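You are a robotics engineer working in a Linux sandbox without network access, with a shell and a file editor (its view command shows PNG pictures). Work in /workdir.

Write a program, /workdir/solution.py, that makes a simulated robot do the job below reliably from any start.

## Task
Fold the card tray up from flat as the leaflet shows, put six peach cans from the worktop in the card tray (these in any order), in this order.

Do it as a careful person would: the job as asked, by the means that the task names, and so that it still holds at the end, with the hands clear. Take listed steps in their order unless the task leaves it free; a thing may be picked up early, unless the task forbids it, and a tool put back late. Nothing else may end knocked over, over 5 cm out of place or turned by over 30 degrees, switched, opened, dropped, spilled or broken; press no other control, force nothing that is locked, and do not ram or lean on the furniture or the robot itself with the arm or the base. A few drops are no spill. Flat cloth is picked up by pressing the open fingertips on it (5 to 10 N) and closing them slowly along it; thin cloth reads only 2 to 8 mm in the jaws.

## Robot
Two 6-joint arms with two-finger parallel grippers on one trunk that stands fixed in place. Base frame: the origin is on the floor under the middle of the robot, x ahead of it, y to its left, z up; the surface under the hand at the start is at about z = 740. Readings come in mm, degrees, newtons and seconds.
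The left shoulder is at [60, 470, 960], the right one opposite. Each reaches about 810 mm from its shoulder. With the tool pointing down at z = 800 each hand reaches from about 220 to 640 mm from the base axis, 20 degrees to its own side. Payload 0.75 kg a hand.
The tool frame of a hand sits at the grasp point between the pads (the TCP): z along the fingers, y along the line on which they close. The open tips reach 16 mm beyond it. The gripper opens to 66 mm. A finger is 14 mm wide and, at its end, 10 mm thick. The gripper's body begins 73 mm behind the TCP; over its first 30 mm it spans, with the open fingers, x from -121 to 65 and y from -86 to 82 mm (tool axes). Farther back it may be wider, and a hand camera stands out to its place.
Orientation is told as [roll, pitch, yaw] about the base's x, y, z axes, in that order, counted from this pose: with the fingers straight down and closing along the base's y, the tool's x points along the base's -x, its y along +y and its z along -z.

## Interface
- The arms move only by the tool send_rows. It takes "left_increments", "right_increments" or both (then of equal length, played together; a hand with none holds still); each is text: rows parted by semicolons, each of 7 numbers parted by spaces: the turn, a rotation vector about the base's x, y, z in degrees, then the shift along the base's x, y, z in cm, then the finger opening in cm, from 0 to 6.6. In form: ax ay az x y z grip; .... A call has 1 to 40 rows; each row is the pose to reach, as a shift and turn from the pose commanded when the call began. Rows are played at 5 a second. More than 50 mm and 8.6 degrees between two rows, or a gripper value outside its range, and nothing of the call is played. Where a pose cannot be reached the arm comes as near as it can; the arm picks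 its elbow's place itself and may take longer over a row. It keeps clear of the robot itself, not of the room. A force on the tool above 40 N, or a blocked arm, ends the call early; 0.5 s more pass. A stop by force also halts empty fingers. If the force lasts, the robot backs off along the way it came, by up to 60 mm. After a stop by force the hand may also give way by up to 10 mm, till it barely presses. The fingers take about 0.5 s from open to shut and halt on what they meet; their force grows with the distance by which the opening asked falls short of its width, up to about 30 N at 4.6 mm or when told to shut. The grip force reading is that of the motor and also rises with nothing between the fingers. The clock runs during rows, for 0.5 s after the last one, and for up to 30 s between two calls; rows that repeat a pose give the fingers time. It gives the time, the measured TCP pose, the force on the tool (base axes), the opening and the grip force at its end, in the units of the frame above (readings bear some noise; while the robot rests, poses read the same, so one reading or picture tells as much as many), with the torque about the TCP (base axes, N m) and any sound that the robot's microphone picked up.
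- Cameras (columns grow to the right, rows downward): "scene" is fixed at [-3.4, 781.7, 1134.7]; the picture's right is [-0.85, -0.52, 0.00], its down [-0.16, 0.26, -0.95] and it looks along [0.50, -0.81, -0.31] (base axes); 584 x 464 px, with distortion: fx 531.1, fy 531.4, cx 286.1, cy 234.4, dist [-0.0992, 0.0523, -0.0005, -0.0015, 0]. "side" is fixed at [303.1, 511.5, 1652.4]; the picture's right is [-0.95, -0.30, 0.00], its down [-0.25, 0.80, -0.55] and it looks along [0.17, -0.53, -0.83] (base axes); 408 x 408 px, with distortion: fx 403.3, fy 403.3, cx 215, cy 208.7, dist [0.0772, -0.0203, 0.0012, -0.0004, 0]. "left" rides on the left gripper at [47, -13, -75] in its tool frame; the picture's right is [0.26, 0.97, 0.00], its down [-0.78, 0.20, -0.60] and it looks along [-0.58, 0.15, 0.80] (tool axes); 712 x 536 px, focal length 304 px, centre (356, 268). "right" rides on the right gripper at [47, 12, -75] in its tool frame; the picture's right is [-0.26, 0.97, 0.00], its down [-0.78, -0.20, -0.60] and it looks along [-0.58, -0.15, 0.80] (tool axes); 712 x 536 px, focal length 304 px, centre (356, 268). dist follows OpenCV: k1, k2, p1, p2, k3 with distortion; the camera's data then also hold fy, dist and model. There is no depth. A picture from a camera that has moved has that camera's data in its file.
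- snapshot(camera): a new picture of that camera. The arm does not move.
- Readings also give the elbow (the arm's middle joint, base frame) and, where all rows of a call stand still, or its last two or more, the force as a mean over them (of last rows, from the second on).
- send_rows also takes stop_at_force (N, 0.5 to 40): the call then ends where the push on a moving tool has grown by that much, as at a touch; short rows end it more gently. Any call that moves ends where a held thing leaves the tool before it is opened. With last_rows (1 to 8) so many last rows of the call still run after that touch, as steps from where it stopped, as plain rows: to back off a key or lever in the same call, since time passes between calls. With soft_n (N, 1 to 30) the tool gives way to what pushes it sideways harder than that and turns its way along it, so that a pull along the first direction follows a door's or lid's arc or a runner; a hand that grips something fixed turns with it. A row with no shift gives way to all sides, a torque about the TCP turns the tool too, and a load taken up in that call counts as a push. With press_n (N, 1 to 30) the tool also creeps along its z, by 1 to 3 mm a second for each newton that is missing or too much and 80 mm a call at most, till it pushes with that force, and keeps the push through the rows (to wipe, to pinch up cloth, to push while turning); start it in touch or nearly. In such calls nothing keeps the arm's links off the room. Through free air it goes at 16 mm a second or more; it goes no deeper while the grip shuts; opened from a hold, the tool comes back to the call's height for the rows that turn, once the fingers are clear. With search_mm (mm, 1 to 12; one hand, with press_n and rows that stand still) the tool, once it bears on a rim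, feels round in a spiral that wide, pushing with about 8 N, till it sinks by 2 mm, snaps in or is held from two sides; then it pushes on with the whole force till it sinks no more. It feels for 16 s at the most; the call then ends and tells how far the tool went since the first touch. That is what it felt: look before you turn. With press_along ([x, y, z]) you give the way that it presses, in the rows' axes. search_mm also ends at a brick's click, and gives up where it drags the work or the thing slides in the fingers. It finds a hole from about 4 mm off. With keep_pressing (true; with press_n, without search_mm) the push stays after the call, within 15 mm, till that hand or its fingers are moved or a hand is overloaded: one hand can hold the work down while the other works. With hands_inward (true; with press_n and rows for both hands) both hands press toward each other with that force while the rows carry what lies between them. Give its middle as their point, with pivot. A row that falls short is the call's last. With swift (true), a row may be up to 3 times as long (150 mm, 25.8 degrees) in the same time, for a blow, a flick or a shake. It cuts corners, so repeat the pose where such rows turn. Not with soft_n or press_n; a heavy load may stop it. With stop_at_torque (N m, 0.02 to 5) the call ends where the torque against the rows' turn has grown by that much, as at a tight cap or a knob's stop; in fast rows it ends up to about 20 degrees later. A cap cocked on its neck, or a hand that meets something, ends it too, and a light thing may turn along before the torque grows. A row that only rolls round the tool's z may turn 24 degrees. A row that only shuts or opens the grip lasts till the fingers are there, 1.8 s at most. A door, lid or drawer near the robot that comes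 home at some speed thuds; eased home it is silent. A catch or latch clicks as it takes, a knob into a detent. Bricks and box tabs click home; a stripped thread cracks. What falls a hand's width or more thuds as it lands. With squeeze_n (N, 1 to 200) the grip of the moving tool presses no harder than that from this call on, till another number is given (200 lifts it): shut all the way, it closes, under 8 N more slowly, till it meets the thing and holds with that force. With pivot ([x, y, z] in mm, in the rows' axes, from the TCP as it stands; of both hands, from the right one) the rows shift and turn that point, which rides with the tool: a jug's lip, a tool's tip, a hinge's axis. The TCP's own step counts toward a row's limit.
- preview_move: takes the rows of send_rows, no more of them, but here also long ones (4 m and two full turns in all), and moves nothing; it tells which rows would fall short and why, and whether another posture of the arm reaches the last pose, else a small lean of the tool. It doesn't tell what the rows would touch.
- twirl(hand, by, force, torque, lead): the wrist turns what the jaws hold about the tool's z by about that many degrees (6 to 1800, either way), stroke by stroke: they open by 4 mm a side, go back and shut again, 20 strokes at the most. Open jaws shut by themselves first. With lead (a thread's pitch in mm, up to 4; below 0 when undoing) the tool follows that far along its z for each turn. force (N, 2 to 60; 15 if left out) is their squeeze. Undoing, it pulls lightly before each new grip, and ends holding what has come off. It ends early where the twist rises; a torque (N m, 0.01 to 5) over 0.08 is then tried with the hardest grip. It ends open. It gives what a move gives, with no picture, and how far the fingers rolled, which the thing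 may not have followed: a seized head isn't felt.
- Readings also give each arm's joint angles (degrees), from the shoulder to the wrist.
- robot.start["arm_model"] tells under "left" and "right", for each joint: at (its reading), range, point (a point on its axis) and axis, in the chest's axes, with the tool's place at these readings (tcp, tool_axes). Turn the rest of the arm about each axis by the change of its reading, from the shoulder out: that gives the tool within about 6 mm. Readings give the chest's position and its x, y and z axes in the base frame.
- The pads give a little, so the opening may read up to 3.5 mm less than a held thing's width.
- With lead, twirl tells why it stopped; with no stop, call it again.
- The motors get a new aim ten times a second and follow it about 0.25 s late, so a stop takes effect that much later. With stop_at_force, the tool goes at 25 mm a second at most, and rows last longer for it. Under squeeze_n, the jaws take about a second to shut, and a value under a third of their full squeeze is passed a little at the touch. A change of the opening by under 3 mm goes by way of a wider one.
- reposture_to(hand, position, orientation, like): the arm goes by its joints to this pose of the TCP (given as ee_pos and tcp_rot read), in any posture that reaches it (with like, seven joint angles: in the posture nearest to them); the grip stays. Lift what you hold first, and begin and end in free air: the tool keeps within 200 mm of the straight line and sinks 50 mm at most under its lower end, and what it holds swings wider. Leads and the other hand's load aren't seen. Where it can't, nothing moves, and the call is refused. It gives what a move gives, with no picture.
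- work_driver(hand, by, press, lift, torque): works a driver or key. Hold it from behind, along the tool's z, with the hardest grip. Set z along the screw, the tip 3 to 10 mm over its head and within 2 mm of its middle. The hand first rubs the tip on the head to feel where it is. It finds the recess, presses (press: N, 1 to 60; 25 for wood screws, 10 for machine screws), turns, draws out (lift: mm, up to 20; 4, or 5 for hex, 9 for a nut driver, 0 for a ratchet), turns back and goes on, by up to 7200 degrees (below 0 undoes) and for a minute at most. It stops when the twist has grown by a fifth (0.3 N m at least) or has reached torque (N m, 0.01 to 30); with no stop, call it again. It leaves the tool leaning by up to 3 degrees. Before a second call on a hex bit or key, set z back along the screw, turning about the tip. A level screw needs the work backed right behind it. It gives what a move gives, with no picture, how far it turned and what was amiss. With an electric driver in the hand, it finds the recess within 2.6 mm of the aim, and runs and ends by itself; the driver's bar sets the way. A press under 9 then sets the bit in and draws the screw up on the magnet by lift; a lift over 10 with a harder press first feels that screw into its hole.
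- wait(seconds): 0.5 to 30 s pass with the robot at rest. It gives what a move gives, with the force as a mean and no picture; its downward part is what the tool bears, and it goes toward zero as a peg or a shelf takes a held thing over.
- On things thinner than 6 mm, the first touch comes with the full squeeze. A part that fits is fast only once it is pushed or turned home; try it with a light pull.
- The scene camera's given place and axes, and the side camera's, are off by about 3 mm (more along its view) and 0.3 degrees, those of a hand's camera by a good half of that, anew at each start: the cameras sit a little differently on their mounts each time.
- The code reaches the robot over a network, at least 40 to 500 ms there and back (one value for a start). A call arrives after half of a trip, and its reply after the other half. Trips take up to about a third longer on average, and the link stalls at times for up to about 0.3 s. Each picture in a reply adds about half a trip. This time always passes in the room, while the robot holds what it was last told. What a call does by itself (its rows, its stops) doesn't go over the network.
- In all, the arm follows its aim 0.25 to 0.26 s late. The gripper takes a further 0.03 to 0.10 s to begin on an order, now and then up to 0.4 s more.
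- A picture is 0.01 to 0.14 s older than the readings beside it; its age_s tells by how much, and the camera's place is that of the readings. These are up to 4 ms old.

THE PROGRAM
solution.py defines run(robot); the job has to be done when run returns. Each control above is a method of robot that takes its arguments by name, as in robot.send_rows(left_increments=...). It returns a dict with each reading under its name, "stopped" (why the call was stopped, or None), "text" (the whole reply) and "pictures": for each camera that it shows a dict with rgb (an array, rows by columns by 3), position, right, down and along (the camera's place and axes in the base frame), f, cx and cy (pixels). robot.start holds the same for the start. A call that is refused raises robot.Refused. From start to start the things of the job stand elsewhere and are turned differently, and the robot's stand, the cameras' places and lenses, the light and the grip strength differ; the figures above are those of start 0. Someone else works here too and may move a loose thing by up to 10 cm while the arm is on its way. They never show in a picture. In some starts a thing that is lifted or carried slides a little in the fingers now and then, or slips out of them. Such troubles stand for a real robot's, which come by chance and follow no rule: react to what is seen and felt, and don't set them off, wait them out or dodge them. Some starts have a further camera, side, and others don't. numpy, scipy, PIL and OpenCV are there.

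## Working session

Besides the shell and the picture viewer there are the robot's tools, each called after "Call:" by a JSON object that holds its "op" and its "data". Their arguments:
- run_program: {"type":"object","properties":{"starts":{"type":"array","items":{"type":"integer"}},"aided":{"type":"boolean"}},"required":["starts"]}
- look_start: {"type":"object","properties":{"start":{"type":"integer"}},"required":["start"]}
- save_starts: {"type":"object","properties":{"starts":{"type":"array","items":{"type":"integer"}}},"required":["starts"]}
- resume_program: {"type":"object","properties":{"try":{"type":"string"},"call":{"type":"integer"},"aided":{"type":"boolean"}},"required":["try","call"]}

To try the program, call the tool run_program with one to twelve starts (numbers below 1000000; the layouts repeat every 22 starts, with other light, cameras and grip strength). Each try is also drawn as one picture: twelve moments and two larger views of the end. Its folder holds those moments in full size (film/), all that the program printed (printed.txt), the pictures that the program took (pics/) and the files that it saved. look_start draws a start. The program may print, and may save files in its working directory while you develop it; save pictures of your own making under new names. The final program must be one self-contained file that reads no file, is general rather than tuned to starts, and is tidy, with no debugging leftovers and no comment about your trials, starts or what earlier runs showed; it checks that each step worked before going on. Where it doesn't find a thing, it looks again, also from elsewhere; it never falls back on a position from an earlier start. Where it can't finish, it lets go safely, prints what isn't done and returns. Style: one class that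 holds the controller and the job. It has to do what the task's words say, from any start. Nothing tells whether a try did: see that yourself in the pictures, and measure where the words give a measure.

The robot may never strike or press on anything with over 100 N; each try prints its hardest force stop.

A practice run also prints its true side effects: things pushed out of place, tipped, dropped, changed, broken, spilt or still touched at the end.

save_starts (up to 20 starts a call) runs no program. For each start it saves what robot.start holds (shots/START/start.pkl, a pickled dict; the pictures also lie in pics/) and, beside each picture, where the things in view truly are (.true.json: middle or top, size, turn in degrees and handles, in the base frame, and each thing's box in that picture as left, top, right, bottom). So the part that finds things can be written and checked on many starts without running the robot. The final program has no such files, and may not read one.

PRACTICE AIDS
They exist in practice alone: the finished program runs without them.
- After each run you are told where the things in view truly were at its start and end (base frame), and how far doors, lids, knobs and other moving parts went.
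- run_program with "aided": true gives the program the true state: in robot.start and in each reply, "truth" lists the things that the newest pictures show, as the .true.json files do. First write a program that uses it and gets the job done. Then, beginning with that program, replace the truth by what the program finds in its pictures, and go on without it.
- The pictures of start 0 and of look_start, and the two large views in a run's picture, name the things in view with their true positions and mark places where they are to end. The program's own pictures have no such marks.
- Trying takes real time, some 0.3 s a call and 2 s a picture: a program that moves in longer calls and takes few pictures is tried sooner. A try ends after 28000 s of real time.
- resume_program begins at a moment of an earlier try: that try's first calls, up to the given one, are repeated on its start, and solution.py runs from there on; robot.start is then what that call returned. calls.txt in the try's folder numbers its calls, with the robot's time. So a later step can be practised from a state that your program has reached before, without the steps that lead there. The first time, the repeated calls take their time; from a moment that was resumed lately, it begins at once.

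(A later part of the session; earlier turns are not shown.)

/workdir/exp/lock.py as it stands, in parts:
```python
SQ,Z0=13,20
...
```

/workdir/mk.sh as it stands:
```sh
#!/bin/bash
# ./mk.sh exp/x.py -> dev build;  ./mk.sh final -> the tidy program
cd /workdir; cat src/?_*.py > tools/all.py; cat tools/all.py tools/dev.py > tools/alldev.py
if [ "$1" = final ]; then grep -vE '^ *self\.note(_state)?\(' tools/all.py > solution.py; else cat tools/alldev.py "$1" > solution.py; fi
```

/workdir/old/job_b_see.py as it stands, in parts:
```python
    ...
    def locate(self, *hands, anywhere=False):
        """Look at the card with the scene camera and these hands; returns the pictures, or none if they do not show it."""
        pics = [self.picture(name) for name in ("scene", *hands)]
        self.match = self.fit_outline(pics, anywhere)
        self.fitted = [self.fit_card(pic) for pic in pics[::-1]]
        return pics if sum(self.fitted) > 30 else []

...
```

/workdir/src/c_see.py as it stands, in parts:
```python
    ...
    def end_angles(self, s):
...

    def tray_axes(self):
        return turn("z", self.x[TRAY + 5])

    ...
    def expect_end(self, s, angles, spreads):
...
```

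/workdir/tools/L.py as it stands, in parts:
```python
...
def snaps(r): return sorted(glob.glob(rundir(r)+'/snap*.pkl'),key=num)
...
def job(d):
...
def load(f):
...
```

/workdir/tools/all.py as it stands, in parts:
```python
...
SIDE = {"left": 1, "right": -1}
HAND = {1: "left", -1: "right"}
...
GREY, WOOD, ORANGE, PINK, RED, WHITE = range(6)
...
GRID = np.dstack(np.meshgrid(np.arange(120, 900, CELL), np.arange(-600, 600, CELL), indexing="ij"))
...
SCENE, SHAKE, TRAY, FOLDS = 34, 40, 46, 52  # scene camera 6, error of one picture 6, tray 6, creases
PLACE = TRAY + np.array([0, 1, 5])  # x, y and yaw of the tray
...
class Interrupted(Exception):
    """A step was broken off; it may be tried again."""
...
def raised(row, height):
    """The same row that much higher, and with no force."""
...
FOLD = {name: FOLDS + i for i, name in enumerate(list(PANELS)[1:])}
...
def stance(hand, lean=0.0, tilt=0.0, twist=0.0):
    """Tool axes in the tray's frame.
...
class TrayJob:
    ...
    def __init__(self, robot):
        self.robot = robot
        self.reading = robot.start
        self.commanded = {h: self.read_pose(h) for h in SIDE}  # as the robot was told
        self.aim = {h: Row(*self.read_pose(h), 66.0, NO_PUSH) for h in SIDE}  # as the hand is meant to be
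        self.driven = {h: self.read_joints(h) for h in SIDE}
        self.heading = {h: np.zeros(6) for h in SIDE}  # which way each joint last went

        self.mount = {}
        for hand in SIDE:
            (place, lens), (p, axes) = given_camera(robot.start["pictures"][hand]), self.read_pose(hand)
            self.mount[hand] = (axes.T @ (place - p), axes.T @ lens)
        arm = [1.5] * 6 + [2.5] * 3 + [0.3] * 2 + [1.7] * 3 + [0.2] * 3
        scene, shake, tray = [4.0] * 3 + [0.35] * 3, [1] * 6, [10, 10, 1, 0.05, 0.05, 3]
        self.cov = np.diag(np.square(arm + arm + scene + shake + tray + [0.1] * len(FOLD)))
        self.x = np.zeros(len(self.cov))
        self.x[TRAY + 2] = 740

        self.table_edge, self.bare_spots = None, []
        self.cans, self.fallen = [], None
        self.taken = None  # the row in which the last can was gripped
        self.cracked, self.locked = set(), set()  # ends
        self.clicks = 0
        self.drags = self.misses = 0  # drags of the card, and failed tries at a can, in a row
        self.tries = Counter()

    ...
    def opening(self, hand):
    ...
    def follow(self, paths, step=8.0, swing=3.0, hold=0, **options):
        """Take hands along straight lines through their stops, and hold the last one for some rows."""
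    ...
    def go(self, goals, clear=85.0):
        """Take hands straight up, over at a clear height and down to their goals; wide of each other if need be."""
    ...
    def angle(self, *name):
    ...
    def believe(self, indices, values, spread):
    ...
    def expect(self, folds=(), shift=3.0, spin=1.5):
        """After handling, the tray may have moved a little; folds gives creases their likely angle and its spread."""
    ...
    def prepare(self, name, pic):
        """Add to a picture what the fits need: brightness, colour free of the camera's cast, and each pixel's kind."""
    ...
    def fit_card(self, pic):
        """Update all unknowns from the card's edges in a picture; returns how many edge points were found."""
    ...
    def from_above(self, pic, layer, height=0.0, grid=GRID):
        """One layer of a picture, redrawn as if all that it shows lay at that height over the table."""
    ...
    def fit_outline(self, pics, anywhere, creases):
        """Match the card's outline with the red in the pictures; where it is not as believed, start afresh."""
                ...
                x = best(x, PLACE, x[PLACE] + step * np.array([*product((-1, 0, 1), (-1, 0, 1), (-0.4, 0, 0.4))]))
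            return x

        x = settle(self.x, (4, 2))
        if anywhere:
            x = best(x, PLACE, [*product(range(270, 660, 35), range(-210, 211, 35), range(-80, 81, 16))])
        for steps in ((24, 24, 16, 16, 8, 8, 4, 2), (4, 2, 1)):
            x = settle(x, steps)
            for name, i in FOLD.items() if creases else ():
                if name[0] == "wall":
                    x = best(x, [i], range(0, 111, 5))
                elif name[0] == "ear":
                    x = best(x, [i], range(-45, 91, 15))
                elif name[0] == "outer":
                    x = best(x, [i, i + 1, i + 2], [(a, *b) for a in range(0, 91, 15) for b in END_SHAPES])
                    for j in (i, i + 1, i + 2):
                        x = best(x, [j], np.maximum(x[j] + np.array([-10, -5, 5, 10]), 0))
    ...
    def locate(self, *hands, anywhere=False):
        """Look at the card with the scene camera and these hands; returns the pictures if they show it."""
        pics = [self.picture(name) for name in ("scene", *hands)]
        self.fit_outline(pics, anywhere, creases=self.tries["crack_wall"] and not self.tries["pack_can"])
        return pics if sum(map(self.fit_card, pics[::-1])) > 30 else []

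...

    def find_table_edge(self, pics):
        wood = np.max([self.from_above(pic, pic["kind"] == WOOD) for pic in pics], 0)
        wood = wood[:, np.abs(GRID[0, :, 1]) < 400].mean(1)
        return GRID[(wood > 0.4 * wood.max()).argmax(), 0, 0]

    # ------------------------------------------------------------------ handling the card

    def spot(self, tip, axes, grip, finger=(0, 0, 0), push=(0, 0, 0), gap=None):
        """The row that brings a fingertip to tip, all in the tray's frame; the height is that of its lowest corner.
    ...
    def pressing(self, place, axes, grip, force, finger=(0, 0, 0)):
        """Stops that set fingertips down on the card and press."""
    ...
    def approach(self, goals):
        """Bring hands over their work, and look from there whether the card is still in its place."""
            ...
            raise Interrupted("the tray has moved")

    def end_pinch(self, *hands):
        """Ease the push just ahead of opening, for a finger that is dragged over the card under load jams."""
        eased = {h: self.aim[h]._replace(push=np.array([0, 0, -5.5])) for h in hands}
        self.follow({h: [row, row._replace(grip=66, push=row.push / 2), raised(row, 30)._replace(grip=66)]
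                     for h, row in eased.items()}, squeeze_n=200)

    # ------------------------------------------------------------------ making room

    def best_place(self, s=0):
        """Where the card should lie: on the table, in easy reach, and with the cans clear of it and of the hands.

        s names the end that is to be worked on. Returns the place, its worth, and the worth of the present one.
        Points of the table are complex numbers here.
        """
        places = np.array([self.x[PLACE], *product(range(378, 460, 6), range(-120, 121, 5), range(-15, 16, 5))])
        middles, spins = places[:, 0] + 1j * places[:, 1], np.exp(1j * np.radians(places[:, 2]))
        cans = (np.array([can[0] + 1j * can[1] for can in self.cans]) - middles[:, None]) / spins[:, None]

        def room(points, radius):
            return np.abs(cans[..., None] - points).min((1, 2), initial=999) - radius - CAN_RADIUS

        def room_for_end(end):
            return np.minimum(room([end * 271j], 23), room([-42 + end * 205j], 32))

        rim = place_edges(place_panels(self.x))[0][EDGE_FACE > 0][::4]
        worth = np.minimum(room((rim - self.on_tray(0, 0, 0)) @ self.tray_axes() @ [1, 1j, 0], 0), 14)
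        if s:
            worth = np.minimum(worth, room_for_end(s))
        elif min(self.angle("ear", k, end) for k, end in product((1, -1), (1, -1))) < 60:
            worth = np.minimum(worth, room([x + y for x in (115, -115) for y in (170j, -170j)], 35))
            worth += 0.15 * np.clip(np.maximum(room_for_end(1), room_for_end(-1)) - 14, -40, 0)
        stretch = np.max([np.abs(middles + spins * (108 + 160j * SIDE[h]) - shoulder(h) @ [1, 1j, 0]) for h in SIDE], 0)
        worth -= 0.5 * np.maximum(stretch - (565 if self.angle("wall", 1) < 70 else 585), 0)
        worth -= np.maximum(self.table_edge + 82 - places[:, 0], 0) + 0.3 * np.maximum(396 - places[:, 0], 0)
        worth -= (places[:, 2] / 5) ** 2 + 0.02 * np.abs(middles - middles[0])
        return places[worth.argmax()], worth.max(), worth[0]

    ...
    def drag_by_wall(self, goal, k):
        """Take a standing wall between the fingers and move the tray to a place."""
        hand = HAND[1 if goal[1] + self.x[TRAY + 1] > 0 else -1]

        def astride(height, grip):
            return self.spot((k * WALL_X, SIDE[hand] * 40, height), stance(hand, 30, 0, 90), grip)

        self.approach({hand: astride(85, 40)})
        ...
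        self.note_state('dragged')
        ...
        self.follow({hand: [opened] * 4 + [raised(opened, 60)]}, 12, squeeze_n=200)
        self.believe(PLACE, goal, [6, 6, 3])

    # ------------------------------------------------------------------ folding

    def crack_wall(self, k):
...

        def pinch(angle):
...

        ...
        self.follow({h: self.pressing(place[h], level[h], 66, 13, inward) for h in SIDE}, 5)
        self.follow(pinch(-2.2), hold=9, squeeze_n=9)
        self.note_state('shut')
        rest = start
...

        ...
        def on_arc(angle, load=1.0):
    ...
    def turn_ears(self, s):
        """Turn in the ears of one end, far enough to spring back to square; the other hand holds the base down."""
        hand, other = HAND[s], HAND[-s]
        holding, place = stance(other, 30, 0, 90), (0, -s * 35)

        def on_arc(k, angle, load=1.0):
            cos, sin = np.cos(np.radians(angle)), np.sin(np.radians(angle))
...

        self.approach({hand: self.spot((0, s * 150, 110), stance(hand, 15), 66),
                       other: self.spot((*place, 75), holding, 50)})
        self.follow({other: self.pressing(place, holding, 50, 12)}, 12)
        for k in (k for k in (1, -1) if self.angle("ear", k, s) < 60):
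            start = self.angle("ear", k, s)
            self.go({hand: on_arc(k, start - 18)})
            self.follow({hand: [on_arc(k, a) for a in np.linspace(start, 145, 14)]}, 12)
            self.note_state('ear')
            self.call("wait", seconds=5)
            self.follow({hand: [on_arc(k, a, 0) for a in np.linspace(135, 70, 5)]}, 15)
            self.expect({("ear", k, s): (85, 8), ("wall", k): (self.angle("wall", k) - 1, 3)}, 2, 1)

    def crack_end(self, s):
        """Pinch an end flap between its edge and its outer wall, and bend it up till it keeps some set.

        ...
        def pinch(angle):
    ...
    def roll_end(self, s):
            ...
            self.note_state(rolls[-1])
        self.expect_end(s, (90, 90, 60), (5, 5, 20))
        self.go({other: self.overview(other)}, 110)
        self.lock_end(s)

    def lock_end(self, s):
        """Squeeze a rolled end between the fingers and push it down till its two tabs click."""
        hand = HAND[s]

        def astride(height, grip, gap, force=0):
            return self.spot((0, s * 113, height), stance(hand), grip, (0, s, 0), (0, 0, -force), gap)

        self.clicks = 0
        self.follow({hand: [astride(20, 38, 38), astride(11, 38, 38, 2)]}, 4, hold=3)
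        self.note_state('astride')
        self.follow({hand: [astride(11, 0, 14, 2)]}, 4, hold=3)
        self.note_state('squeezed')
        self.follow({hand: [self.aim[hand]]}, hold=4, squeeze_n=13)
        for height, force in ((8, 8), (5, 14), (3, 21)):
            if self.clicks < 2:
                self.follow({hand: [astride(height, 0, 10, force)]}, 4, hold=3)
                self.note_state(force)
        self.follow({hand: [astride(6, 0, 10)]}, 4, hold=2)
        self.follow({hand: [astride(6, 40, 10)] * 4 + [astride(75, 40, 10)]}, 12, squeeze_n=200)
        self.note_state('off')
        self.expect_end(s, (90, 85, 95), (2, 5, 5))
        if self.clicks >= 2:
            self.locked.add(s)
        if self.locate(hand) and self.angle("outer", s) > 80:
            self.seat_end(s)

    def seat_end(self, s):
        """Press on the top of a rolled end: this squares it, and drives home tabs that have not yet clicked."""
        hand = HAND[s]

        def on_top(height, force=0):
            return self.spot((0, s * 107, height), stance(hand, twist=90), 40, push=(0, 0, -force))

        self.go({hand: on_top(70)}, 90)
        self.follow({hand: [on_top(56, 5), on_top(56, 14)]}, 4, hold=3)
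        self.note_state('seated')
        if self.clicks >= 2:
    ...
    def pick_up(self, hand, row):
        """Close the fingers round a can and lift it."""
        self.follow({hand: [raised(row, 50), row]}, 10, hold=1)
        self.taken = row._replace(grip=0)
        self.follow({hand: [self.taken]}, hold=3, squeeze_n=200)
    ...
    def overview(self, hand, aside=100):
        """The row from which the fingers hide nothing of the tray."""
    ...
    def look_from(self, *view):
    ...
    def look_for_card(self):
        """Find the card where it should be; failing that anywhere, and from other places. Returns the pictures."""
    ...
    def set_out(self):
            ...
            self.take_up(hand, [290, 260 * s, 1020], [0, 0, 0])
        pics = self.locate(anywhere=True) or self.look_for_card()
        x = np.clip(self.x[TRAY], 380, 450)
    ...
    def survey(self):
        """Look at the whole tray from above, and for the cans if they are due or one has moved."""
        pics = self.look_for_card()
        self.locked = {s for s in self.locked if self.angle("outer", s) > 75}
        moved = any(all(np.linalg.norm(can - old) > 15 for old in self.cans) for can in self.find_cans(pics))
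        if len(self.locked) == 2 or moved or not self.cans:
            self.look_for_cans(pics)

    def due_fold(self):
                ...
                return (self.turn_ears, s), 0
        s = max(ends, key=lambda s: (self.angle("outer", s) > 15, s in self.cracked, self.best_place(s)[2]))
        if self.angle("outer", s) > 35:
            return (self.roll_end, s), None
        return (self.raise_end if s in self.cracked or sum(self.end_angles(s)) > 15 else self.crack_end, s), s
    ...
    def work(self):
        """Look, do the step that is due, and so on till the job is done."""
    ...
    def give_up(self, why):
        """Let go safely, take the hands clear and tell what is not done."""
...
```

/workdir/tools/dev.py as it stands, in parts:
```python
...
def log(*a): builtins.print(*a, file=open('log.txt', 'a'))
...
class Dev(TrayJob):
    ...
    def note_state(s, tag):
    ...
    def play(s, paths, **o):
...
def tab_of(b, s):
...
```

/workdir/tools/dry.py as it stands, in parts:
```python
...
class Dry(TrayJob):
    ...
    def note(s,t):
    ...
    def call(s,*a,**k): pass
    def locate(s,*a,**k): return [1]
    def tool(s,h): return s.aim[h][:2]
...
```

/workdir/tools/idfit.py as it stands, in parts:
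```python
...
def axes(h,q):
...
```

```bash
cd /workdir; python - <<'E'
import re
def sub(f,a,b):
    t=open(f).read(); assert t.count(a)==1,(f,a,t.count(a)); open(f,'w').write(t.replace(a,b))
def between(f,start,end,new):
    t=open(f).read(); i=t.index(start); j=t.index(end,i) if end else len(t); open(f,'w').write(t[:i]+new+t[j:])
A,B,C,D,E_,F=[f'src/{n}.py' for n in 'a_head b_move c_see d_fold e_pack f_job'.split()]

# state of the ends
sub(A,'''        self.cracked, self.locked = set(), set()  # ends
        self.clicks = 0
''','''        self.cracked, self.stroked, self.locked = set(), set(), set()  # ends
        self.clicks = self.seatings = 0  # since an end was last rolled
''')
between(D,'''        self.expect_end(s, (90, 90, 60), (5, 5, 20))''',None,'''        self.expect_end(s, (90, 90, 60), (5, 5, 20))
        self.clicks = self.seatings = 0
        self.go({other: self.overview(other)}, 110)
        self.follow({hand: [self.astride(s, 24, 38, 38), self.astride(s, 20, 38, 38)]}, 4, hold=3)
        self.note_state('astride')
        self.stroke_end(s)

    def astride(self, s, height, grip, gap=10, force=0):
        """The row that has a finger on either side of a rolled end."""
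        return self.spot((0, s * 113, height), stance(HAND[s]), grip, (0, s, 0), (0, 0, -force), gap)

    def stroke_end(self, s):
        """Squeeze a rolled end and let the fingers slide down it slowly: they draw its two tabs into their slots."""
        hand = HAND[s]
        self.follow({hand: [self.astride(s, 20, 0, 14)]}, 4, hold=3)
        self.note_state('squeezed')
        self.follow({hand: [self.aim[hand]]}, hold=4, squeeze_n=self.SQ[s])
        self.play({hand: [self.astride(s, 20 - i / 2, 0, force=min(0.7 * i, 9.9)) for i in range(1, 39)]})
        self.note_state('lock')
        self.follow({hand: [self.astride(s, 6, 0)]}, 4, hold=2)
        self.follow({hand: [self.astride(s, 6, 66)] * 4 + [self.astride(s, 80, 66, -4)]}, 12, squeeze_n=200)
        self.note_state('off')
        self.stroked.add(s)
        self.expect_end(s, (90, 85, 95), (3, 5, 5))

    def stroke_again(self, s):
        """Stroke an end that is shut, but whose tabs were not heard to click."""
        self.approach({HAND[s]: self.astride(s, 80, 40)})
        self.follow({HAND[s]: [self.astride(s, 20, 40)]}, 10, hold=1)
        self.stroke_end(s)

    def seat_end(self, s):
        """Press on the top of a shut end: this squares it, and drives its tabs home."""
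        hand = HAND[s]

        def on_top(height, force=0):
            return self.spot((0, s * 107, height), stance(hand, twist=90), 40, push=(0, 0, -force))

        self.approach({hand: on_top(75)._replace(grip=66)})
        self.follow({hand: [on_top(66), on_top(56, 5), on_top(56, 14)]}, 4, hold=3)
        self.note_state('seated')
        self.follow({hand: [on_top(90)]})
        self.stroked.discard(s)
        self.seatings += 1
        self.expect_end(s, (90, 90, 90), (2, 3, 3))
''')
sub(C,'''    def tray_axes(self):''','''    def is_shut(self, s):
        outer, top, inner = self.end_angles(s)
        return outer > 78 and top + inner > 160

    def tray_axes(self):''') if 'def tray_axes' in open(C).read() else sub(B,'''    def tray_axes(self):''','''    def is_shut(self, s):
        outer, top, inner = self.end_angles(s)
        return outer > 78 and top + inner > 160

    def tray_axes(self):''')
E
grep -n "def is_shut" src/*.py; grep -n "def fit_outline" -A45 src/c_see.py | head -5
```

```text
src/c_see.py:10:    def is_shut(self, s):
199:    def fit_outline(self, pics, anywhere, creases):
200-        """Match the card's outline with the red in the pictures; where it is not as believed, start afresh."""
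201-        views = [(self.camera(pic)[0], self.from_above(pic, CARD_EVIDENCE[pic["kind"]])) for pic in pics]
202-        folds = np.array(list(FOLD.values()))
203-
```

```bash
cd /workdir; for d in runs/056* runs/059* runs/061*; do echo -n "${d: -3} "; grep -B6 -m1 '== turn_ears' $d/log.txt | grep look | tail -1 | grep -oE 'W[+-][0-9]+(/[0-9]+)?' | tr '\n' ' '; echo -n " | "; done; echo; grep -E '==|look' runs/061_start114/log.txt | head -34 | cut -c1-130
```

```text
101 W+95/94 W-89/88  | 102 W+95 W-89/88  | 103 W+89 W-88/88  | 105 W+94 W-89/88  | 106 W+90/90 W-89/89  | 108 W+95/94 W-89/89  | 109 W+95 W-89/88  | 110 W+93 W-90/90  | 111 W+93/93 W-90/89  | 112 W+95 W-90/89  | 113 W+95/94 W-88/88  | 114 W+95 W-89/95  | 115 W+92/92 W-89/88  | 116 W+95/95 W-91/90  | 117 W+95/95 W-88/88  | 118 W+96 W-89/88  | 119 W+95/94 W-90/89  | 120 W+94 W-85/89  | 121 W+92 W-89/89  | 
3 look True at 509,-47,7 err [-3.7 -0.7 -0.1 -0.4] 
19 look True at 514,-47,6 err [ 0.8 -1.4  0.  -0.6] 
25 == drag_flat (array([426.,   0.,   0.]),)
29 look True at 514,-47,6 err [ 1.1 -0.8 -0.  -0.6] 
37 look True at 432,1,4 err [ 1.2 -1.1 -0.  -0.4] 
45 look True at 427,0,1 err [ 1.2 -0.7 -0.1 -0.3] 
45 == crack_wall (1,)
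49 look True at 427,0,1 err [ 1.5 -0.8 -0.1 -0.3] 
63 look True at 426,0,1 err [ 2.  -0.6 -0.1 -0.1] W+5
63 == crack_wall (1,)
67 look True at 426,0,1 err [ 2.1 -0.6 -0.1 -0.1] W+5/5
81 look True at 418,-0,1 err [ 1.9 -1.4 -0.1  0.1] W+14
81 == raise_wall (1, 'right')
85 look True at 418,-1,1 err [ 1.8 -1.6 -0.1  0.2] W+14/14
103 look True at 412,5,1 err [ 1.2 -0.5 -1.1 -0. ] W+96/95 E++-42/-42 E+--43/-42
103 == drag_by_wall (array([426.,   5.,  -5.]), 1)
106 look True at 412,5,1 err [ 1.3 -0.6 -1.1 -0.1] W+96/95 E++-41/-42 E+--42/-42
115 look True at 427,3,-5 err [ 1.8 -0.4 -0.1 -0.7] W+96/89 E++-42 E+--42/-42
115 == crack_wall (-1,)
119 look True at 427,3,-5 err [ 1.5 -0.4 -0.2 -0.7] W+96 E++-42 E+--42
133 look True at 435,1,-5 err [ 1.  -0.7 -0.2  0.1] W+96 W-9/10 E++-42 E+--43/-42
133 == crack_wall (-1,)
137 look True at 435,1,-5 err [ 0.8 -0.7 -0.2  0.1] W+96 W-10/10 E++-42 E+--43
151 look True at 442,2,-5 err [ 0.6 -1.  -0.2  0. ] W+96/89 W-15/17 E++-42 E+--43/-42
151 == raise_wall (-1, 'right')
155 look True at 442,2,-5 err [ 0.6 -1.  -0.2  0. ] W+95/89 W-16/17 E++-42/-42 E+--43
173 look True at 440,5,-5 err [ 6.9 -1.  -0.2  0.2] W+95/89 W-83/88 E++-42 E-+-6/-18 E+--43/-42 E---24/-18
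173 == raise_wall (-1, 'right')
177 look True at 440,5,-5 err [ 7.  -1.  -0.2  0.2] W+95/89 W-82/88 E++-42/-42 E-+-21/-18 E+--43 E---24/-18
193 look True at 433,10,-4 err [ 6.9 -0.9 -0.2 -0.4] W+95 W-89/95 E++-42/-42 E-+-48/-42 E+--43/-42 E---47/-42
193 == turn_ears (1,)
197 look True at 433,10,-4 err [ 7.1 -0.8 -0.2 -0.4] W+95/89 W-89/95 E++-42/-42 E-+-48/-42 E+--43 E---47
212 look True at 443,-7,-16 err [ 1.5 -0.5 -0.2  0.1] W+90/89 W-96/96 E++91/90 E-+87/5 E+--43/-42 E---47/-42
212 == drag_by_wall (array([426.,   5.,  -5.]), -1)
```

```bash
cd /workdir; cat > tools/ed.py <<'E'
A,B,C,D,E_,F=[f'/workdir/src/{n}.py' for n in 'a_head b_move c_see d_fold e_pack f_job'.split()]
def sub(f,a,b):
    t=open(f).read(); assert t.count(a)==1,(f,a,t.count(a)); open(f,'w').write(t.replace(a,b))
def between(f,start,end,new):
    t=open(f).read(); i=t.index(start); j=t.index(end,i) if end else len(t); open(f,'w').write(t[:i]+new+t[j:])
E
python - <<'E'
import sys; sys.path.insert(0,'tools')
from ed import *
sub(A,'''        self.clicks = self.seatings = 0  # since an end was last rolled
''','''        self.clicks, self.seatings = 0, Counter()  # since an end was rolled
''')
sub(D,'''        self.clicks = self.seatings = 0
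''','''        self.clicks = self.seatings[s] = 0
''')
sub(D,'self.seatings += 1','self.seatings[s] += 1')
# pinch release
between(D,'    def end_pinch(','    # ------------------------------------------------------------------ making room','''    def end_pinch(self, *hands):
        """Loosen the fingers and ease the push together, for a finger that is dragged over the card moves it."""
        loose = {h: self.aim[h]._replace(grip=min(self.opening(h) + 4, 66)) for h in hands}
        self.follow({h: [row._replace(push=row.push / 4), raised(row, 4), raised(row, 30)._replace(grip=66)]
                     for h, row in loose.items()}, squeeze_n=200)

''')
sub(D,'''        self.believe(PLACE, goal, [6, 6, 3])
''','''        self.believe(PLACE, goal, [6, 6, 3])
        self.believe([FOLD["wall", k]], 89, 2)
''')
between(D,'''        self.approach({hand: self.spot((0, s * 150, 110), stance(hand, 15), 66),''','    def crack_end','''        self.approach({hand: self.spot((0, s * 150, 110), stance(hand, 15), 66),
                       other: self.spot((*place, 75), holding, 66)})
        self.follow({other: self.pressing(place, holding, 66, 14)}, 12)
        for k in (k for k in (1, -1) if self.angle("ear", k, s) < 60):
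            start = self.angle("ear", k, s)
            self.go({hand: on_arc(k, start - 18)})
            self.follow({hand: [on_arc(k, a) for a in np.linspace(start, 145, 14)]}, 12)
            self.note_state('ear')
            self.call("wait", seconds=5)
            self.follow({hand: [on_arc(k, a, 0) for a in np.linspace(135, 70, 5)]}, 15)
            self.expect({("ear", k, s): (85, 8), ("wall", k): (self.angle("wall", k) - 1, 3)})
            self.approach({hand: self.spot((-k * 25, s * 150, 85), stance(hand, 10, 0, 90), 0)})

''')
sub(D,'''        """Turn in the ears of one end, far enough to spring back to square; the other hand holds the base down."""
''','''        """Turn in the ears of one end, far enough to spring back to square; the other hand holds the base down.

        Each ear is checked from low and from across the tray, for from above it is too thin to be seen.
        """
''')
# outline
sub(C,'def fit_outline(self, pics, anywhere, creases):','def fit_outline(self, pics, anywhere):')
sub(C,'''        folds = np.array(list(FOLD.values()))

''','''        folds = np.array(list(FOLD.values()))
        movable = {name: i for name, i in FOLD.items()
                   if self.tries["crack_wall"] and not (self.locked if name[0] == "wall" else name[-1] in self.locked)}

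''')
sub(C,'for name, i in FOLD.items() if creases else ():','for name, i in movable.items():')
sub(C,'''self.fit_outline(pics, anywhere, creases=self.tries["crack_wall"] and not self.tries["pack_can"])''','self.fit_outline(pics, anywhere)')
# job
sub(F,'''        self.locked = {s for s in self.locked if self.angle("outer", s) > 75}
''','''        for s in {1, -1} - self.locked - self.stroked:
            if self.is_shut(s) and self.seatings[s] >= (1 if self.clicks >= 2 else 2):
                self.locked.add(s)
                self.believe([i for name, i in FOLD.items() if name[0] == "wall" or name[-1] == s], 89, 0.7)
''')
sub(F,'''        """Look at the whole tray from above, and for the cans if they are due or one has moved."""
''','''        """Look at the whole tray from above, and for the cans if they are due or one has moved.

        An end is locked if it is shut after seating and its tabs have clicked; as a click can be missed, also if it
        has stayed shut through a second stroke and seating.
        """
''')
sub(F,'''        if self.angle("outer", s) > 35:
''','''        if self.is_shut(s):
            return (self.seat_end if s in self.stroked else self.stroke_again, s), None
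        if self.angle("outer", s) > 35:
''')
sub(F,'''key=lambda s: (self.angle("outer", s) > 15, s in self.cracked''','''key=lambda s: (self.angle("outer", s) > 15, s in self.cracked''')
# pick
sub(E_,'''        """Close the fingers round a can and lift it."""
        self.follow({hand: [raised(row, 50), row]}, 10, hold=1)
''','''        """Close the fingers round a can and lift it. They have little room, so what the arm lags is made up first."""
        self.follow({hand: [raised(row, 45)]}, 10, hold=1)
        lag = np.clip(row.p - self.tool(hand)[0], -5, 5) * [1, 1, 0]
        self.note(f'lag {lag} side {lag @ row.axes[:, 1]:.1f}')
        self.follow({hand: [raised(row, up)._replace(p=row.p + lag + [0, 0, up]) for up in (45, 0)]}, 10, hold=1)
        self.note(f'then side {(row.p - self.tool(hand)[0]) @ row.axes[:, 1]:.1f}')
''')
sub(E_,'raised(row, up)._replace(p=row.p + lag + [0, 0, up])','row._replace(p=row.p + lag + [0, 0, up])')
E
cat > exp/full.py <<'E'
class X(Dev):
    SQ={1:13,-1:20}
    def note_state(s,tag):
        Dev.note_state(s,tag)
        if tag in('squeezed','lock','off','seated'):
            e=SIDE[s.moved[0]]
            if ('inner',e) in s.fresh: log('        ',e,tag,tab_of(s,e))
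@guarded
def run(robot):
    b=X(robot)
    try: b.work()
    except Unfinished as u: b.give_up(u)
    print(dict(b.tries))
E
cat tools/dry.sh; sed -n 1,80p tools/dry.py
```

```text
cd /workdir/tools; (python dry.py 0 1 2 3 4 5 6 7 8 9 10 > /tmp/d1 2>&1 &  python dry.py 11 12 13 14 15 16 17 18 19 20 21 > /tmp/d2 2>&1; wait); cat /tmp/d1 /tmp/d2 | tr -s ' ' | tr -d "'"
import sys,os; sys.path.insert(0,'/workdir/tools')
from lay import *
np.set_printoptions(precision=0,suppress=True,linewidth=200)
class R: pass
class Dry(TrayJob):
    def folding_step(s):
        r=TrayJob.folding_step(s)
        return None if os.environ.get('FLAT') and r and 'drag' not in r[0].__name__ else r
    def note(s,t):
        if t.startswith('=='): s.step=t.split()[1]; s.drags+=0; s.dr+=[t.split('[')[1].split(']')[0]] if 'drag' in t else []
        if t.startswith('plan'): s.plans.append(t.split()[-4]+'/'+t.split()[-1])
    def note_state(s,t): pass
    def call(s,*a,**k): pass
    def locate(s,*a,**k): return [1]
    def tool(s,h): return s.aim[h][:2]
    def look_for_cans(s,p): pass
    def find_cans(s,p): return []
    def find_lid(s,h,can): s.cans=[c for c in s.cans if c is not can]; s.held=h; return can
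    def read_joints(s,h,pose=None): return s.driven[h] if hasattr(s,'driven') else TrayJob.read_joints(s,h)
    def count_try(s,name,why):
        if name=='recover': raise Unfinished(f'stop {why}')
        TrayJob.count_try(s,name,why)
    def has_can(s,h): return s.held==h
    def survey(s): s.step='survey'; TrayJob.survey(s)
    def play(s,paths,**o):
        g=s.least_gap(paths); c=min(gap_to_cans(r,s.cans) for rows in paths.values() for r in rows); m=min(s.comfort(h,r) for h,rows in paths.items() for r in rows)
        s.rec[s.step]=np.minimum(s.rec.get(s.step,999),[g,c,m])
        for h,rows in paths.items():
            s.commands_for(h,rows); s.aim[h]=rows[-1]; s.reading[h+'_grip_width']=60
        s.clicks=2
        if s.step=='pack_can' and s.held and rows[-1].grip==63: r=s.aim[s.held]; s.cans.append(np.append((r.p+9*r.axes[:,2])[:2],740)); s.held=None
for n in map(int,sys.argv[1:]) if sys.argv[1:] else range(22):
    r=R(); r.start=pickle.load(open(f'/workdir/shots/{n}/start.pkl','rb')); tr,cans=truth(n)
    j=Dry(r); j.x[PLACE]=tr; j.cans=[np.append(c,740.) for c in cans]; j.table_edge=j.find_table_edge([j.prepare('scene',r.start['pictures']['scene'])]); j.rec={}; j.dr=[]; j.plans=[]; j.held=None
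    for h,s in SIDE.items(): j.aim[h]=Row(np.array([290,260*s,1020.]),TOOL_DOWN,66,np.zeros(3)); j.driven[h]=inverse(h,*j.aim[h][:2])
    try:
        j.step='out'; x=np.clip(j.x[TRAY],380,450)-70
        for v in ((x,130,240,10),(x, 130, 140, 6, 0, 20), (x + 50, 150, 110, 27, 0, 90), (x + 10, 130, 100, 17, -6, -10),(280, 330, 340, 0, 10), (290, 330, 340, 0, -20),(400, 240, 320, 0, 0, 20), (450, 380, 320, 0, -10, -20)): j.go({h:j.viewing(h,*v) for h in SIDE},130)
        j.work(); e=''
    except Unfinished as u: e=f'FAIL {j.step} {u}'
    print(n,tr,j.table_edge,*j.dr,{k:v.round().astype(int).tolist() for k,v in j.rec.items() if (v<[3,5,6]).any()},*j.plans,e)
```

```bash
cd /workdir; sed -i 's/^class Dry(TrayJob):/class Dry(TrayJob):\n    SQ={1:13,-1:13}/' tools/dry.py; ./mk.sh exp/full.py; cd tools; time python dry.py 4 5 8 2>&1 | tr -s ' ' | tail -20
```

```text
4 [513. -46. 7.] 336.0 420., 5., 0. 420., -45., 5. {'drag_flat': [68, 64, 0], 'raise_wall': [5, 58, 4]} 14/10 14/20 14/10 14/20 15/10 13/20 
5 [395. -16. 17.] 246.0 396., -15., 0. 420., 40., 0. {'drag_flat': [95, 58, 0], 'raise_wall': [5, 74, 1]} 13/30 14/0 13/20 14/10 15/10 14/20 
8 [440. -47. 3.] 279.0 414., -15., 0. 396., -70., 0. {'raise_wall': [5, 113, 1]} 14/0 13/20 14/10 14/20 14/10 12/30 
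real	0m28.873s
user	0m25.934s
sys	0m3.035s
```

Call:
{"op": "run_program", "data": {"starts": [136], "aided": true}}

```text
start 136: the program ran to its end; ended at 336 s after 161 calls; force stops 0; side effects: can tray on the floor; picture: runs/063_start136/film.png
truly, at the start (base frame, mm): card tray middle [513.0, -46.0, 741.0], turned 97.0 degrees; peach can middle [437.0, -318.0, 785.0], turned -84.0 degrees; card tray inside top [509.0, -46.0, 743.0], turned 97.0 degrees; peach can middle [547.0, -321.0, 785.0], turned -149.0 degrees; peach can middle [431.0, 282.0, 785.0], turned -114.0 degrees; peach can middle [404.0, -398.0, 785.0], turned -110.0 degrees; peach can middle [510.0, 266.0, 785.0], turned -89.0 degrees; peach can middle [644.0, 276.0, 785.0], turned -53.0 degrees; card tray left back ear middle [429.0, -201.0, 741.0], turned to 0.0 degrees (shut 90.0, open 0.0); card tray back wall middle [411.0, -57.0, 741.0], turned to 0.0 degrees (shut 90.0, open 0.0); card tray left wall top middle [533.0, -214.0, 741.0], turned to 0.0 degrees (shut 90.0, open 0.0); card tray left outer wall middle [529.0, -185.0, 741.0], turned to 0.0 degrees (shut 90.0, open 0.0); card tray left inner wall middle [536.0, -243.0, 741.0], turned to 0.0 degrees (shut 90.0, open 0.0); card tray left front ear middle [631.0, -177.0, 741.0], turned to 0.0 degrees (shut 90.0, open 0.0); card tray right back ear middle [395.0, 86.0, 741.0], turned to 0.0 degrees (shut 90.0, open 0.0); card tray front wall middle [616.0, -34.0, 741.0], turned to 0.0 degrees (shut 90.0, open 0.0)
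truly, at the end (base frame, mm): card tray middle [239.0, 58.0, 58.0], turned 103.0 degrees; peach can middle [437.0, -318.0, 785.0], turned -84.0 degrees; card tray inside top [242.0, 58.0, 54.0], turned 103.0 degrees; peach can middle [547.0, -321.0, 785.0], turned -149.0 degrees; peach can middle [431.0, 282.0, 785.0], turned -114.0 degrees; peach can middle [404.0, -398.0, 785.0], turned -110.0 degrees; peach can middle [510.0, 266.0, 785.0], turned -89.0 degrees; peach can middle [644.0, 276.0, 785.0], turned -53.0 degrees
truly, parts that move: card tray left back ear turns from 90 (shut) to 0 (open) degrees: 0 at the start, 0 to 0.1 on the way, 0.1 at the end; card tray back wall turns from 90 (shut) to 0 (open) degrees: 0 at the start, 0 to 0.2 on the way, 0.2 at the end; card tray left wall top turns from 90 (shut) to 0 (open) degrees: 0 at the start, 0 to 0 on the way, 0 at the end; card tray left outer wall turns from 90 (shut) to 0 (open) degrees: 0 at the start, -0.1 to 0.1 on the way, 0 at the end; card tray left inner wall turns from 90 (shut) to 0 (open) degrees: 0 at the start, 0 to 0.1 on the way, 0.1 at the end; card tray left front ear turns from 90 (shut) to 0 (open) degrees: 0 at the start, -40.9 to 0 on the way, -40.5 at the end; card tray right back ear turns from 90 (shut) to 0 (open) degrees: 0 at the start, 0 to 0.2 on the way, 0.2 at the end; card tray front wall turns from 90 (shut) to 0 (open) degrees: 0 at the start, 0 to 158.9 on the way, 75.9 at the end
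Not done (the card is nowhere to be seen): the tray is not fully folded, and 6 of the cans are not in it.
{'drag_flat': 1, 'crack_wall': 5, 'raise_wall': 1}
```

```bash
cd /workdir; grep -v STATE runs/063_start136/log.txt | sed -n 8,200p | cut -c1-170 | head -80
```

```text
37 look True at 418,12,2 err [ 0.8 -2.  -0.  -0.5] 
   40 dragged l(-66,102,6) lag(1,-1,-2) F17 g0 r(55,-109,6) lag(1,3,-1) F11 g0 | 413,10,0  
45 look True at 414,8,-0 err [ 0.8 -2.   0.  -0.3] 
45 place [413.8   8.   -0.3] 14 14 edge 315.0
45 == crack_wall (1,)
49 look True at 414,8,-0 err [ 0.9 -2.3  0.  -0.3] 
   52 shut l(99,95,4) lag(-2,-3,-1) F21 g61 r(100,-94,4) lag(-2,2,-1) F20 g63 | 414,9,0  
   54 pinch l(97,95,13) lag(-1,-3,-0) F22 g60 r(98,-94,13) lag(-1,3,-0) F21 g62 | 414,9,0  W+17
   57 pinch l(92,94,14) lag(3,-2,2) F22 g50 r(92,-94,14) lag(3,2,2) F24 g52 | 414,9,0  W+5
62 look True at 414,7,-0 err [ 0.9 -1.7  0.1 -0.1] W+5
62 place [414.  10.   0.] 14 14 edge 315.0
62 == crack_wall (1,)
66 look True at 414,7,-0 err [ 1.  -1.9  0.1 -0.1] W+4/5
   69 shut l(99,95,4) lag(-2,-3,-1) F21 g62 r(99,-94,4) lag(-2,2,-1) F21 g63 | 415,9,0  
   71 pinch l(97,95,13) lag(-1,-3,-0) F22 g60 r(97,-94,13) lag(-1,2,-0) F21 g62 | 415,9,0  W+23
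   74 pinch l(95,95,16) lag(-0,-3,0) F22 g60 r(95,-94,17) lag(-0,2,0) F19 g60 | 414,9,0  W+32
80 look True at 414,7,-0 err [ 1.  -2.   0.1 -0.3] W+14
80 place [414.  10.   0.] 14 14 edge 315.0
80 == raise_wall (1, 'left')
84 look True at 414,7,-0 err [ 1.2 -2.   0.1 -0.3] W+14/14
   87 braced r(-20,17,7) lag(2,-0,-1) F21 g34 l(93,52,12) lag(2,3,-1) F16 g66 | 413,9,0  W+16
   89 50 l(79,53,38) lag(3,2,-0) F14 g62 | 413,9,0  W+50
   91 90 l(54,53,50) lag(4,2,1) F15 g41 | 413,9,0  W+95
   93 130 l(25,53,42) lag(5,2,-0) F12 g41 | 413,9,0  W+135
  ?? 93 hand gap 5
   95 148 l(21,53,36) lag(1,2,-5) F16 g40 | 413,9,0  W+143 E++-18
   97 held l(13,53,26) lag(8,2,6) F10 g40 | 412,9,0  W+159 E++-72
102 look True at 408,1,0 err [ 1.2 -2.   0.2  0.1] W+96/95 E++-40/-41 E+--41/-41
102 place [402.   5.   0.] 14 13 edge 315.0
102 == crack_wall (-1,)
106 look True at 408,1,0 err [ 0.9 -2.1  0.2  0.1] W+95 E++-40 E+--41
   109 shut l(-106,102,-13) lag(8,-10,16) F5 g51 r(-106,-103,-12) lag(8,10,15) F3 g51 | 365,5,0 t61 
   111 pinch l(-106,102,-1) lag(9,-10,14) F15 g50 r(-106,-102,-1) lag(9,9,13) F11 g50 | 373,5,-1 t46 
116 look True at 405,5,-1 err [ 1.2 -2.7 -0.8  0.1] W+95 E++-41/-41 E+--41/-41
116 place [405.2   5.3  -0.9] 14 14 edge 315.0
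116 == crack_wall (-1,)
120 look True at 405,5,-1 err [ 1.  -2.6 -0.8  0.1] W+95 E++-41 E+--41
   123 shut l(-106,102,-12) lag(8,-9,16) F4 g50 r(-104,-102,-13) lag(6,9,16) F3 g51 | 364,11,-1 t60 
   125 pinch l(-106,101,-1) lag(10,-8,14) F10 g50 r(-104,-102,-2) lag(7,9,14) F7 g50 | 370,10,-1 t46 
130 look True at 399,5,-2 err [ 0.6 -1.7 -0.8 -0.6] W+83 W-2 E++-41/-41 E+--41/-41
130 place [402.   5.   0.] 14 14 edge 315.0
130 == crack_wall (-1,)
134 look True at 398,5,-2 err [ 0.1 -1.8 -0.8 -0.6] W+83 E++-41 E+--41
   137 shut l(-106,101,-11) lag(8,-9,15) F6 g50 r(-105,-102,-11) lag(7,10,15) F3 g51 | 340,6,-1 t43 
   139 pinch l(-106,101,0) lag(9,-8,12) F12 g50 r(-104,-101,-1) lag(7,8,14) F6 g51 | 339,6,-1 t33 
  !! 141 ['heard: thud, thud']
144 look False at 278,122,-4 err [ 10.7  59.3 683.2 -16.7] W+111 W-2 E++30 T+90 I+50 E+--41
148 look False at 199,133,7 err [-63.3  70.5 683.2  -6.4] W+110 W-2 E++30 T+90 I+50 E+--23
152 look False at 200,138,6 err [-55.1  77.  684.2  -6.8] W+112 W-2 E++31 T+88 I+50 E+--21
156 look False at 183,232,-28 err [-65.3 172.4 683.2 -41.2] W+112 W-2 E++31 T+89 I+52 E+--21
```

```bash
cd /workdir/tools; cat > t_edge.py <<'E'
from L import *
for r in sorted(sum((glob.glob(f'/workdir/runs/{p}*') for p in sys.argv[1:]),[])):
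    out=[]
    for f in snaps(os.path.basename(r))[:16]:
        pic,d=load(f); j=job(d)
        seen=j.from_above(pic,np.ones(pic['kind'].shape))>.99; wood=j.from_above(pic,pic['kind']==WOOD)
        m=np.abs(GRID[0,:,1])<400; n=seen[:,m].sum(1); w=wood[:,m].sum(1)/np.maximum(n,1); ok=n>20
        first=GRID[ok.argmax(),0,0]; e=GRID[((w>.4*w[ok].max())&ok).argmax(),0,0]
        out.append(f"{pic['name'][0]}{e:.0f}" if e>first+5 else f"{pic['name'][0]}-")
    print(r[-3:],*out)
E
python t_edge.py 056 059 061 063; python mont.py 063 2 600 $(ls ../runs/063_start136/snap* | head -3 | sed 's/.*snap0*//;s/_.*//' | tr '\n' ' ') 109
```

```text
101 s243 l- r258 l- r- l249 r249 l- r- s243 l252 r249 l246 r249 l- r-
102 s237 l255 r249 l- r- l249 r252 l- r- s243 l255 r252 l252 r252 l- r-
103 s243 l255 r- l- r- l252 r255 l- r- s252 l255 r255 l255 r255 l- r-
105 s243 l261 r252 l267 r- l252 r255 l- r- s246 l252 r252 l249 r249 l- r-
106 s288 l282 r273 l- r- l297 r303 l- r- s285 l303 r303 l300 r300 l- r-
108 s300 l294 r273 l- r- l297 r291 l- r- s294 l294 r291 l291 r291 l- r-
109 s246 l- r- l- r- l252 r252 l- r- s249 l- r- l252 r255 l- r-
110 s297 l288 r312 l- r- l303 r303 l- r- s297 l300 r303 l297 r297 l- r-
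111 s246 l261 r252 l252 r- l249 r249 l- r- s240 l243 r246 l240 r246 l- r-
112 s243 l264 r249 l249 r249 l246 r249 l252 r252 s246 l255 r252 l249 r252 l- r-
113 s294 l300 r300 l- r- l300 r297 l- r- s294 l303 r300 l297 r300 l- r-
114 s339 l351 r348 l348 r348 l345 r351 l348 r348 s342 l351 r351 l345 r342 l342 r-
115 s246 l252 r225 l- r252 l249 r246 l- r- s243 l252 r249 l252 r252 l- r339
116 s285 l294 r309 l294 r294 l297 r297 l294 r294 s282 l294 r294 l294 r291 l- r-
117 s279 l324 r300 l- r- l294 r288 l- r- s282 l294 r294 l288 r294 l- r-
118 s297 l297 r297 l300 r300 l300 r297 l- r- s297 l300 r297 l294 r297 l- r-
119 s243 l243 r267 l- r- l249 r249 l- r- s240 l246 r246 l246 r243 l- r-
120 s198 l- r- l- r- l201 r201 l- r- s201 l204 r204 l204 r204 l- r-
121 s276 l294 r294 l- r- l297 r300 l- r- s285 l300 r303 l300 r297 l- r-
136 s318 l351 r348 l348 r348 l351 r351 l348 r348 s315 l348 r351 l345 r345 l342 r342
```

View /workdir/v/a.png

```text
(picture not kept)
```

```bash
cd /workdir
cd tools; cat > t_edge.py <<'E'
from L import *
for r in sorted(sum((glob.glob(f'/workdir/runs/{p}*') for p in sys.argv[1:]),[])):
    fs=snaps(os.path.basename(r))[:10]; j=job(load(fs[-1])[1]); pics=[load(f)[0] for f in fs[1:9]]
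    m=np.abs(GRID[0,:,1])<400
    wood=np.max([j.from_above(p,p['kind']==WOOD) for p in pics],0)[:,m].mean(1)
    print(r[-3:],[GRID[(wood>t*wood.max()).argmax(),0,0] for t in (.2,.4,.6)],end=' | ')
E
python t_edge.py 056 059 061 063 | sed 's/np.float64//g;s/[()]//g;s/\.0//g'
```

```text
101 [222, 249, 252] | 102 [240, 252, 255] | 103 [255, 255, 255] | 105 [246, 252, 252] | 106 [303, 303, 303] | 108 [282, 294, 294] | 109 [249, 252, 255] | 110 [300, 303, 303] | 111 [243, 243, 243] | 112 [246, 252, 252] | 113 [285, 300, 303] | 114 [321, 348, 351] | 115 [249, 252, 252] | 116 [291, 294, 294] | 117 [288, 291, 294] | 118 [240, 297, 300] | 119 [243, 246, 246] | 120 [204, 204, 207] | 121 [300, 303, 303] | 136 [321, 348, 348] | 
```

```bash
cd /workdir; python - <<'E'
import sys; sys.path.insert(0,'tools')
from ed import *
between(C,'    def find_table_edge',None,'''    def find_table_edge(self, pics):
        """The x of the table's near edge. Only pictures from above will do: its front is of the same wood."""
        wood = np.max([self.from_above(pic, pic["kind"] == WOOD) for pic in pics], 0)
        wood = wood[:, np.abs(GRID[0, :, 1]) < 400].mean(1)
        return GRID[(wood > 0.6 * wood.max()).argmax(), 0, 0]
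''')
between(F,'        pics = self.locate(anywhere=True) or','    def survey','''        if not self.locate(anywhere=True):
            self.look_for_card()
        x, pics = np.clip(self.x[TRAY], 380, 450), []
        for view in ((x - 70, 130, 240, 10), (x - 70, 130, 140, 6, 0, 20), (x - 20, 150, 110, 27, 0, 90),
                     (x - 60, 130, 100, 17, -6, -10)):
            for pic in self.look_from(*view):
                self.fit_card(pic)
                pics.append(pic)
        self.table_edge = self.find_table_edge(pics)

''')
sub(D,'worth -= np.maximum(self.table_edge + 82','worth -= 2 * np.maximum(self.table_edge + 82')
sub(D,'''        self.follow(pinch(-2.2), hold=9, squeeze_n=9)
''','''        if any(self.tool(h)[0][2] < self.aim[h].p[2] - 8 for h in SIDE):
            self.table_edge = max(self.table_edge, self.x[TRAY] - 65)
            raise Interrupted("the card tips over the table's edge")
        self.follow(pinch(-2.2), hold=9, squeeze_n=9)
''')
t=open('tools/dry.py').read()
t=t.replace("j.table_edge=j.find_table_edge([j.prepare('scene',r.start['pictures']['scene'])])","j.table_edge=EDGE.get(n,250)").replace("class R: pass","class R: pass\nEDGE={4:351,18:303,20:294,0:303,3:303,6:294,7:294,8:300,11:303,10:207,12:303,16:303}")
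open('tools/dry.py','w').write(t)
E
./mk.sh exp/full.py; cd tools; python dry.py 4 2>&1 | tr -s ' ' | tail -20
```

```text
4 [513. -46. 7.] 351 432., 0., 0. 438., 10., -5. 438., -50., 5. {'drag_flat': [74, 65, 1], 'raise_wall': [5, 117, 4]} 14/10 13/30 14/10 13/20 15/10 13/20 
```

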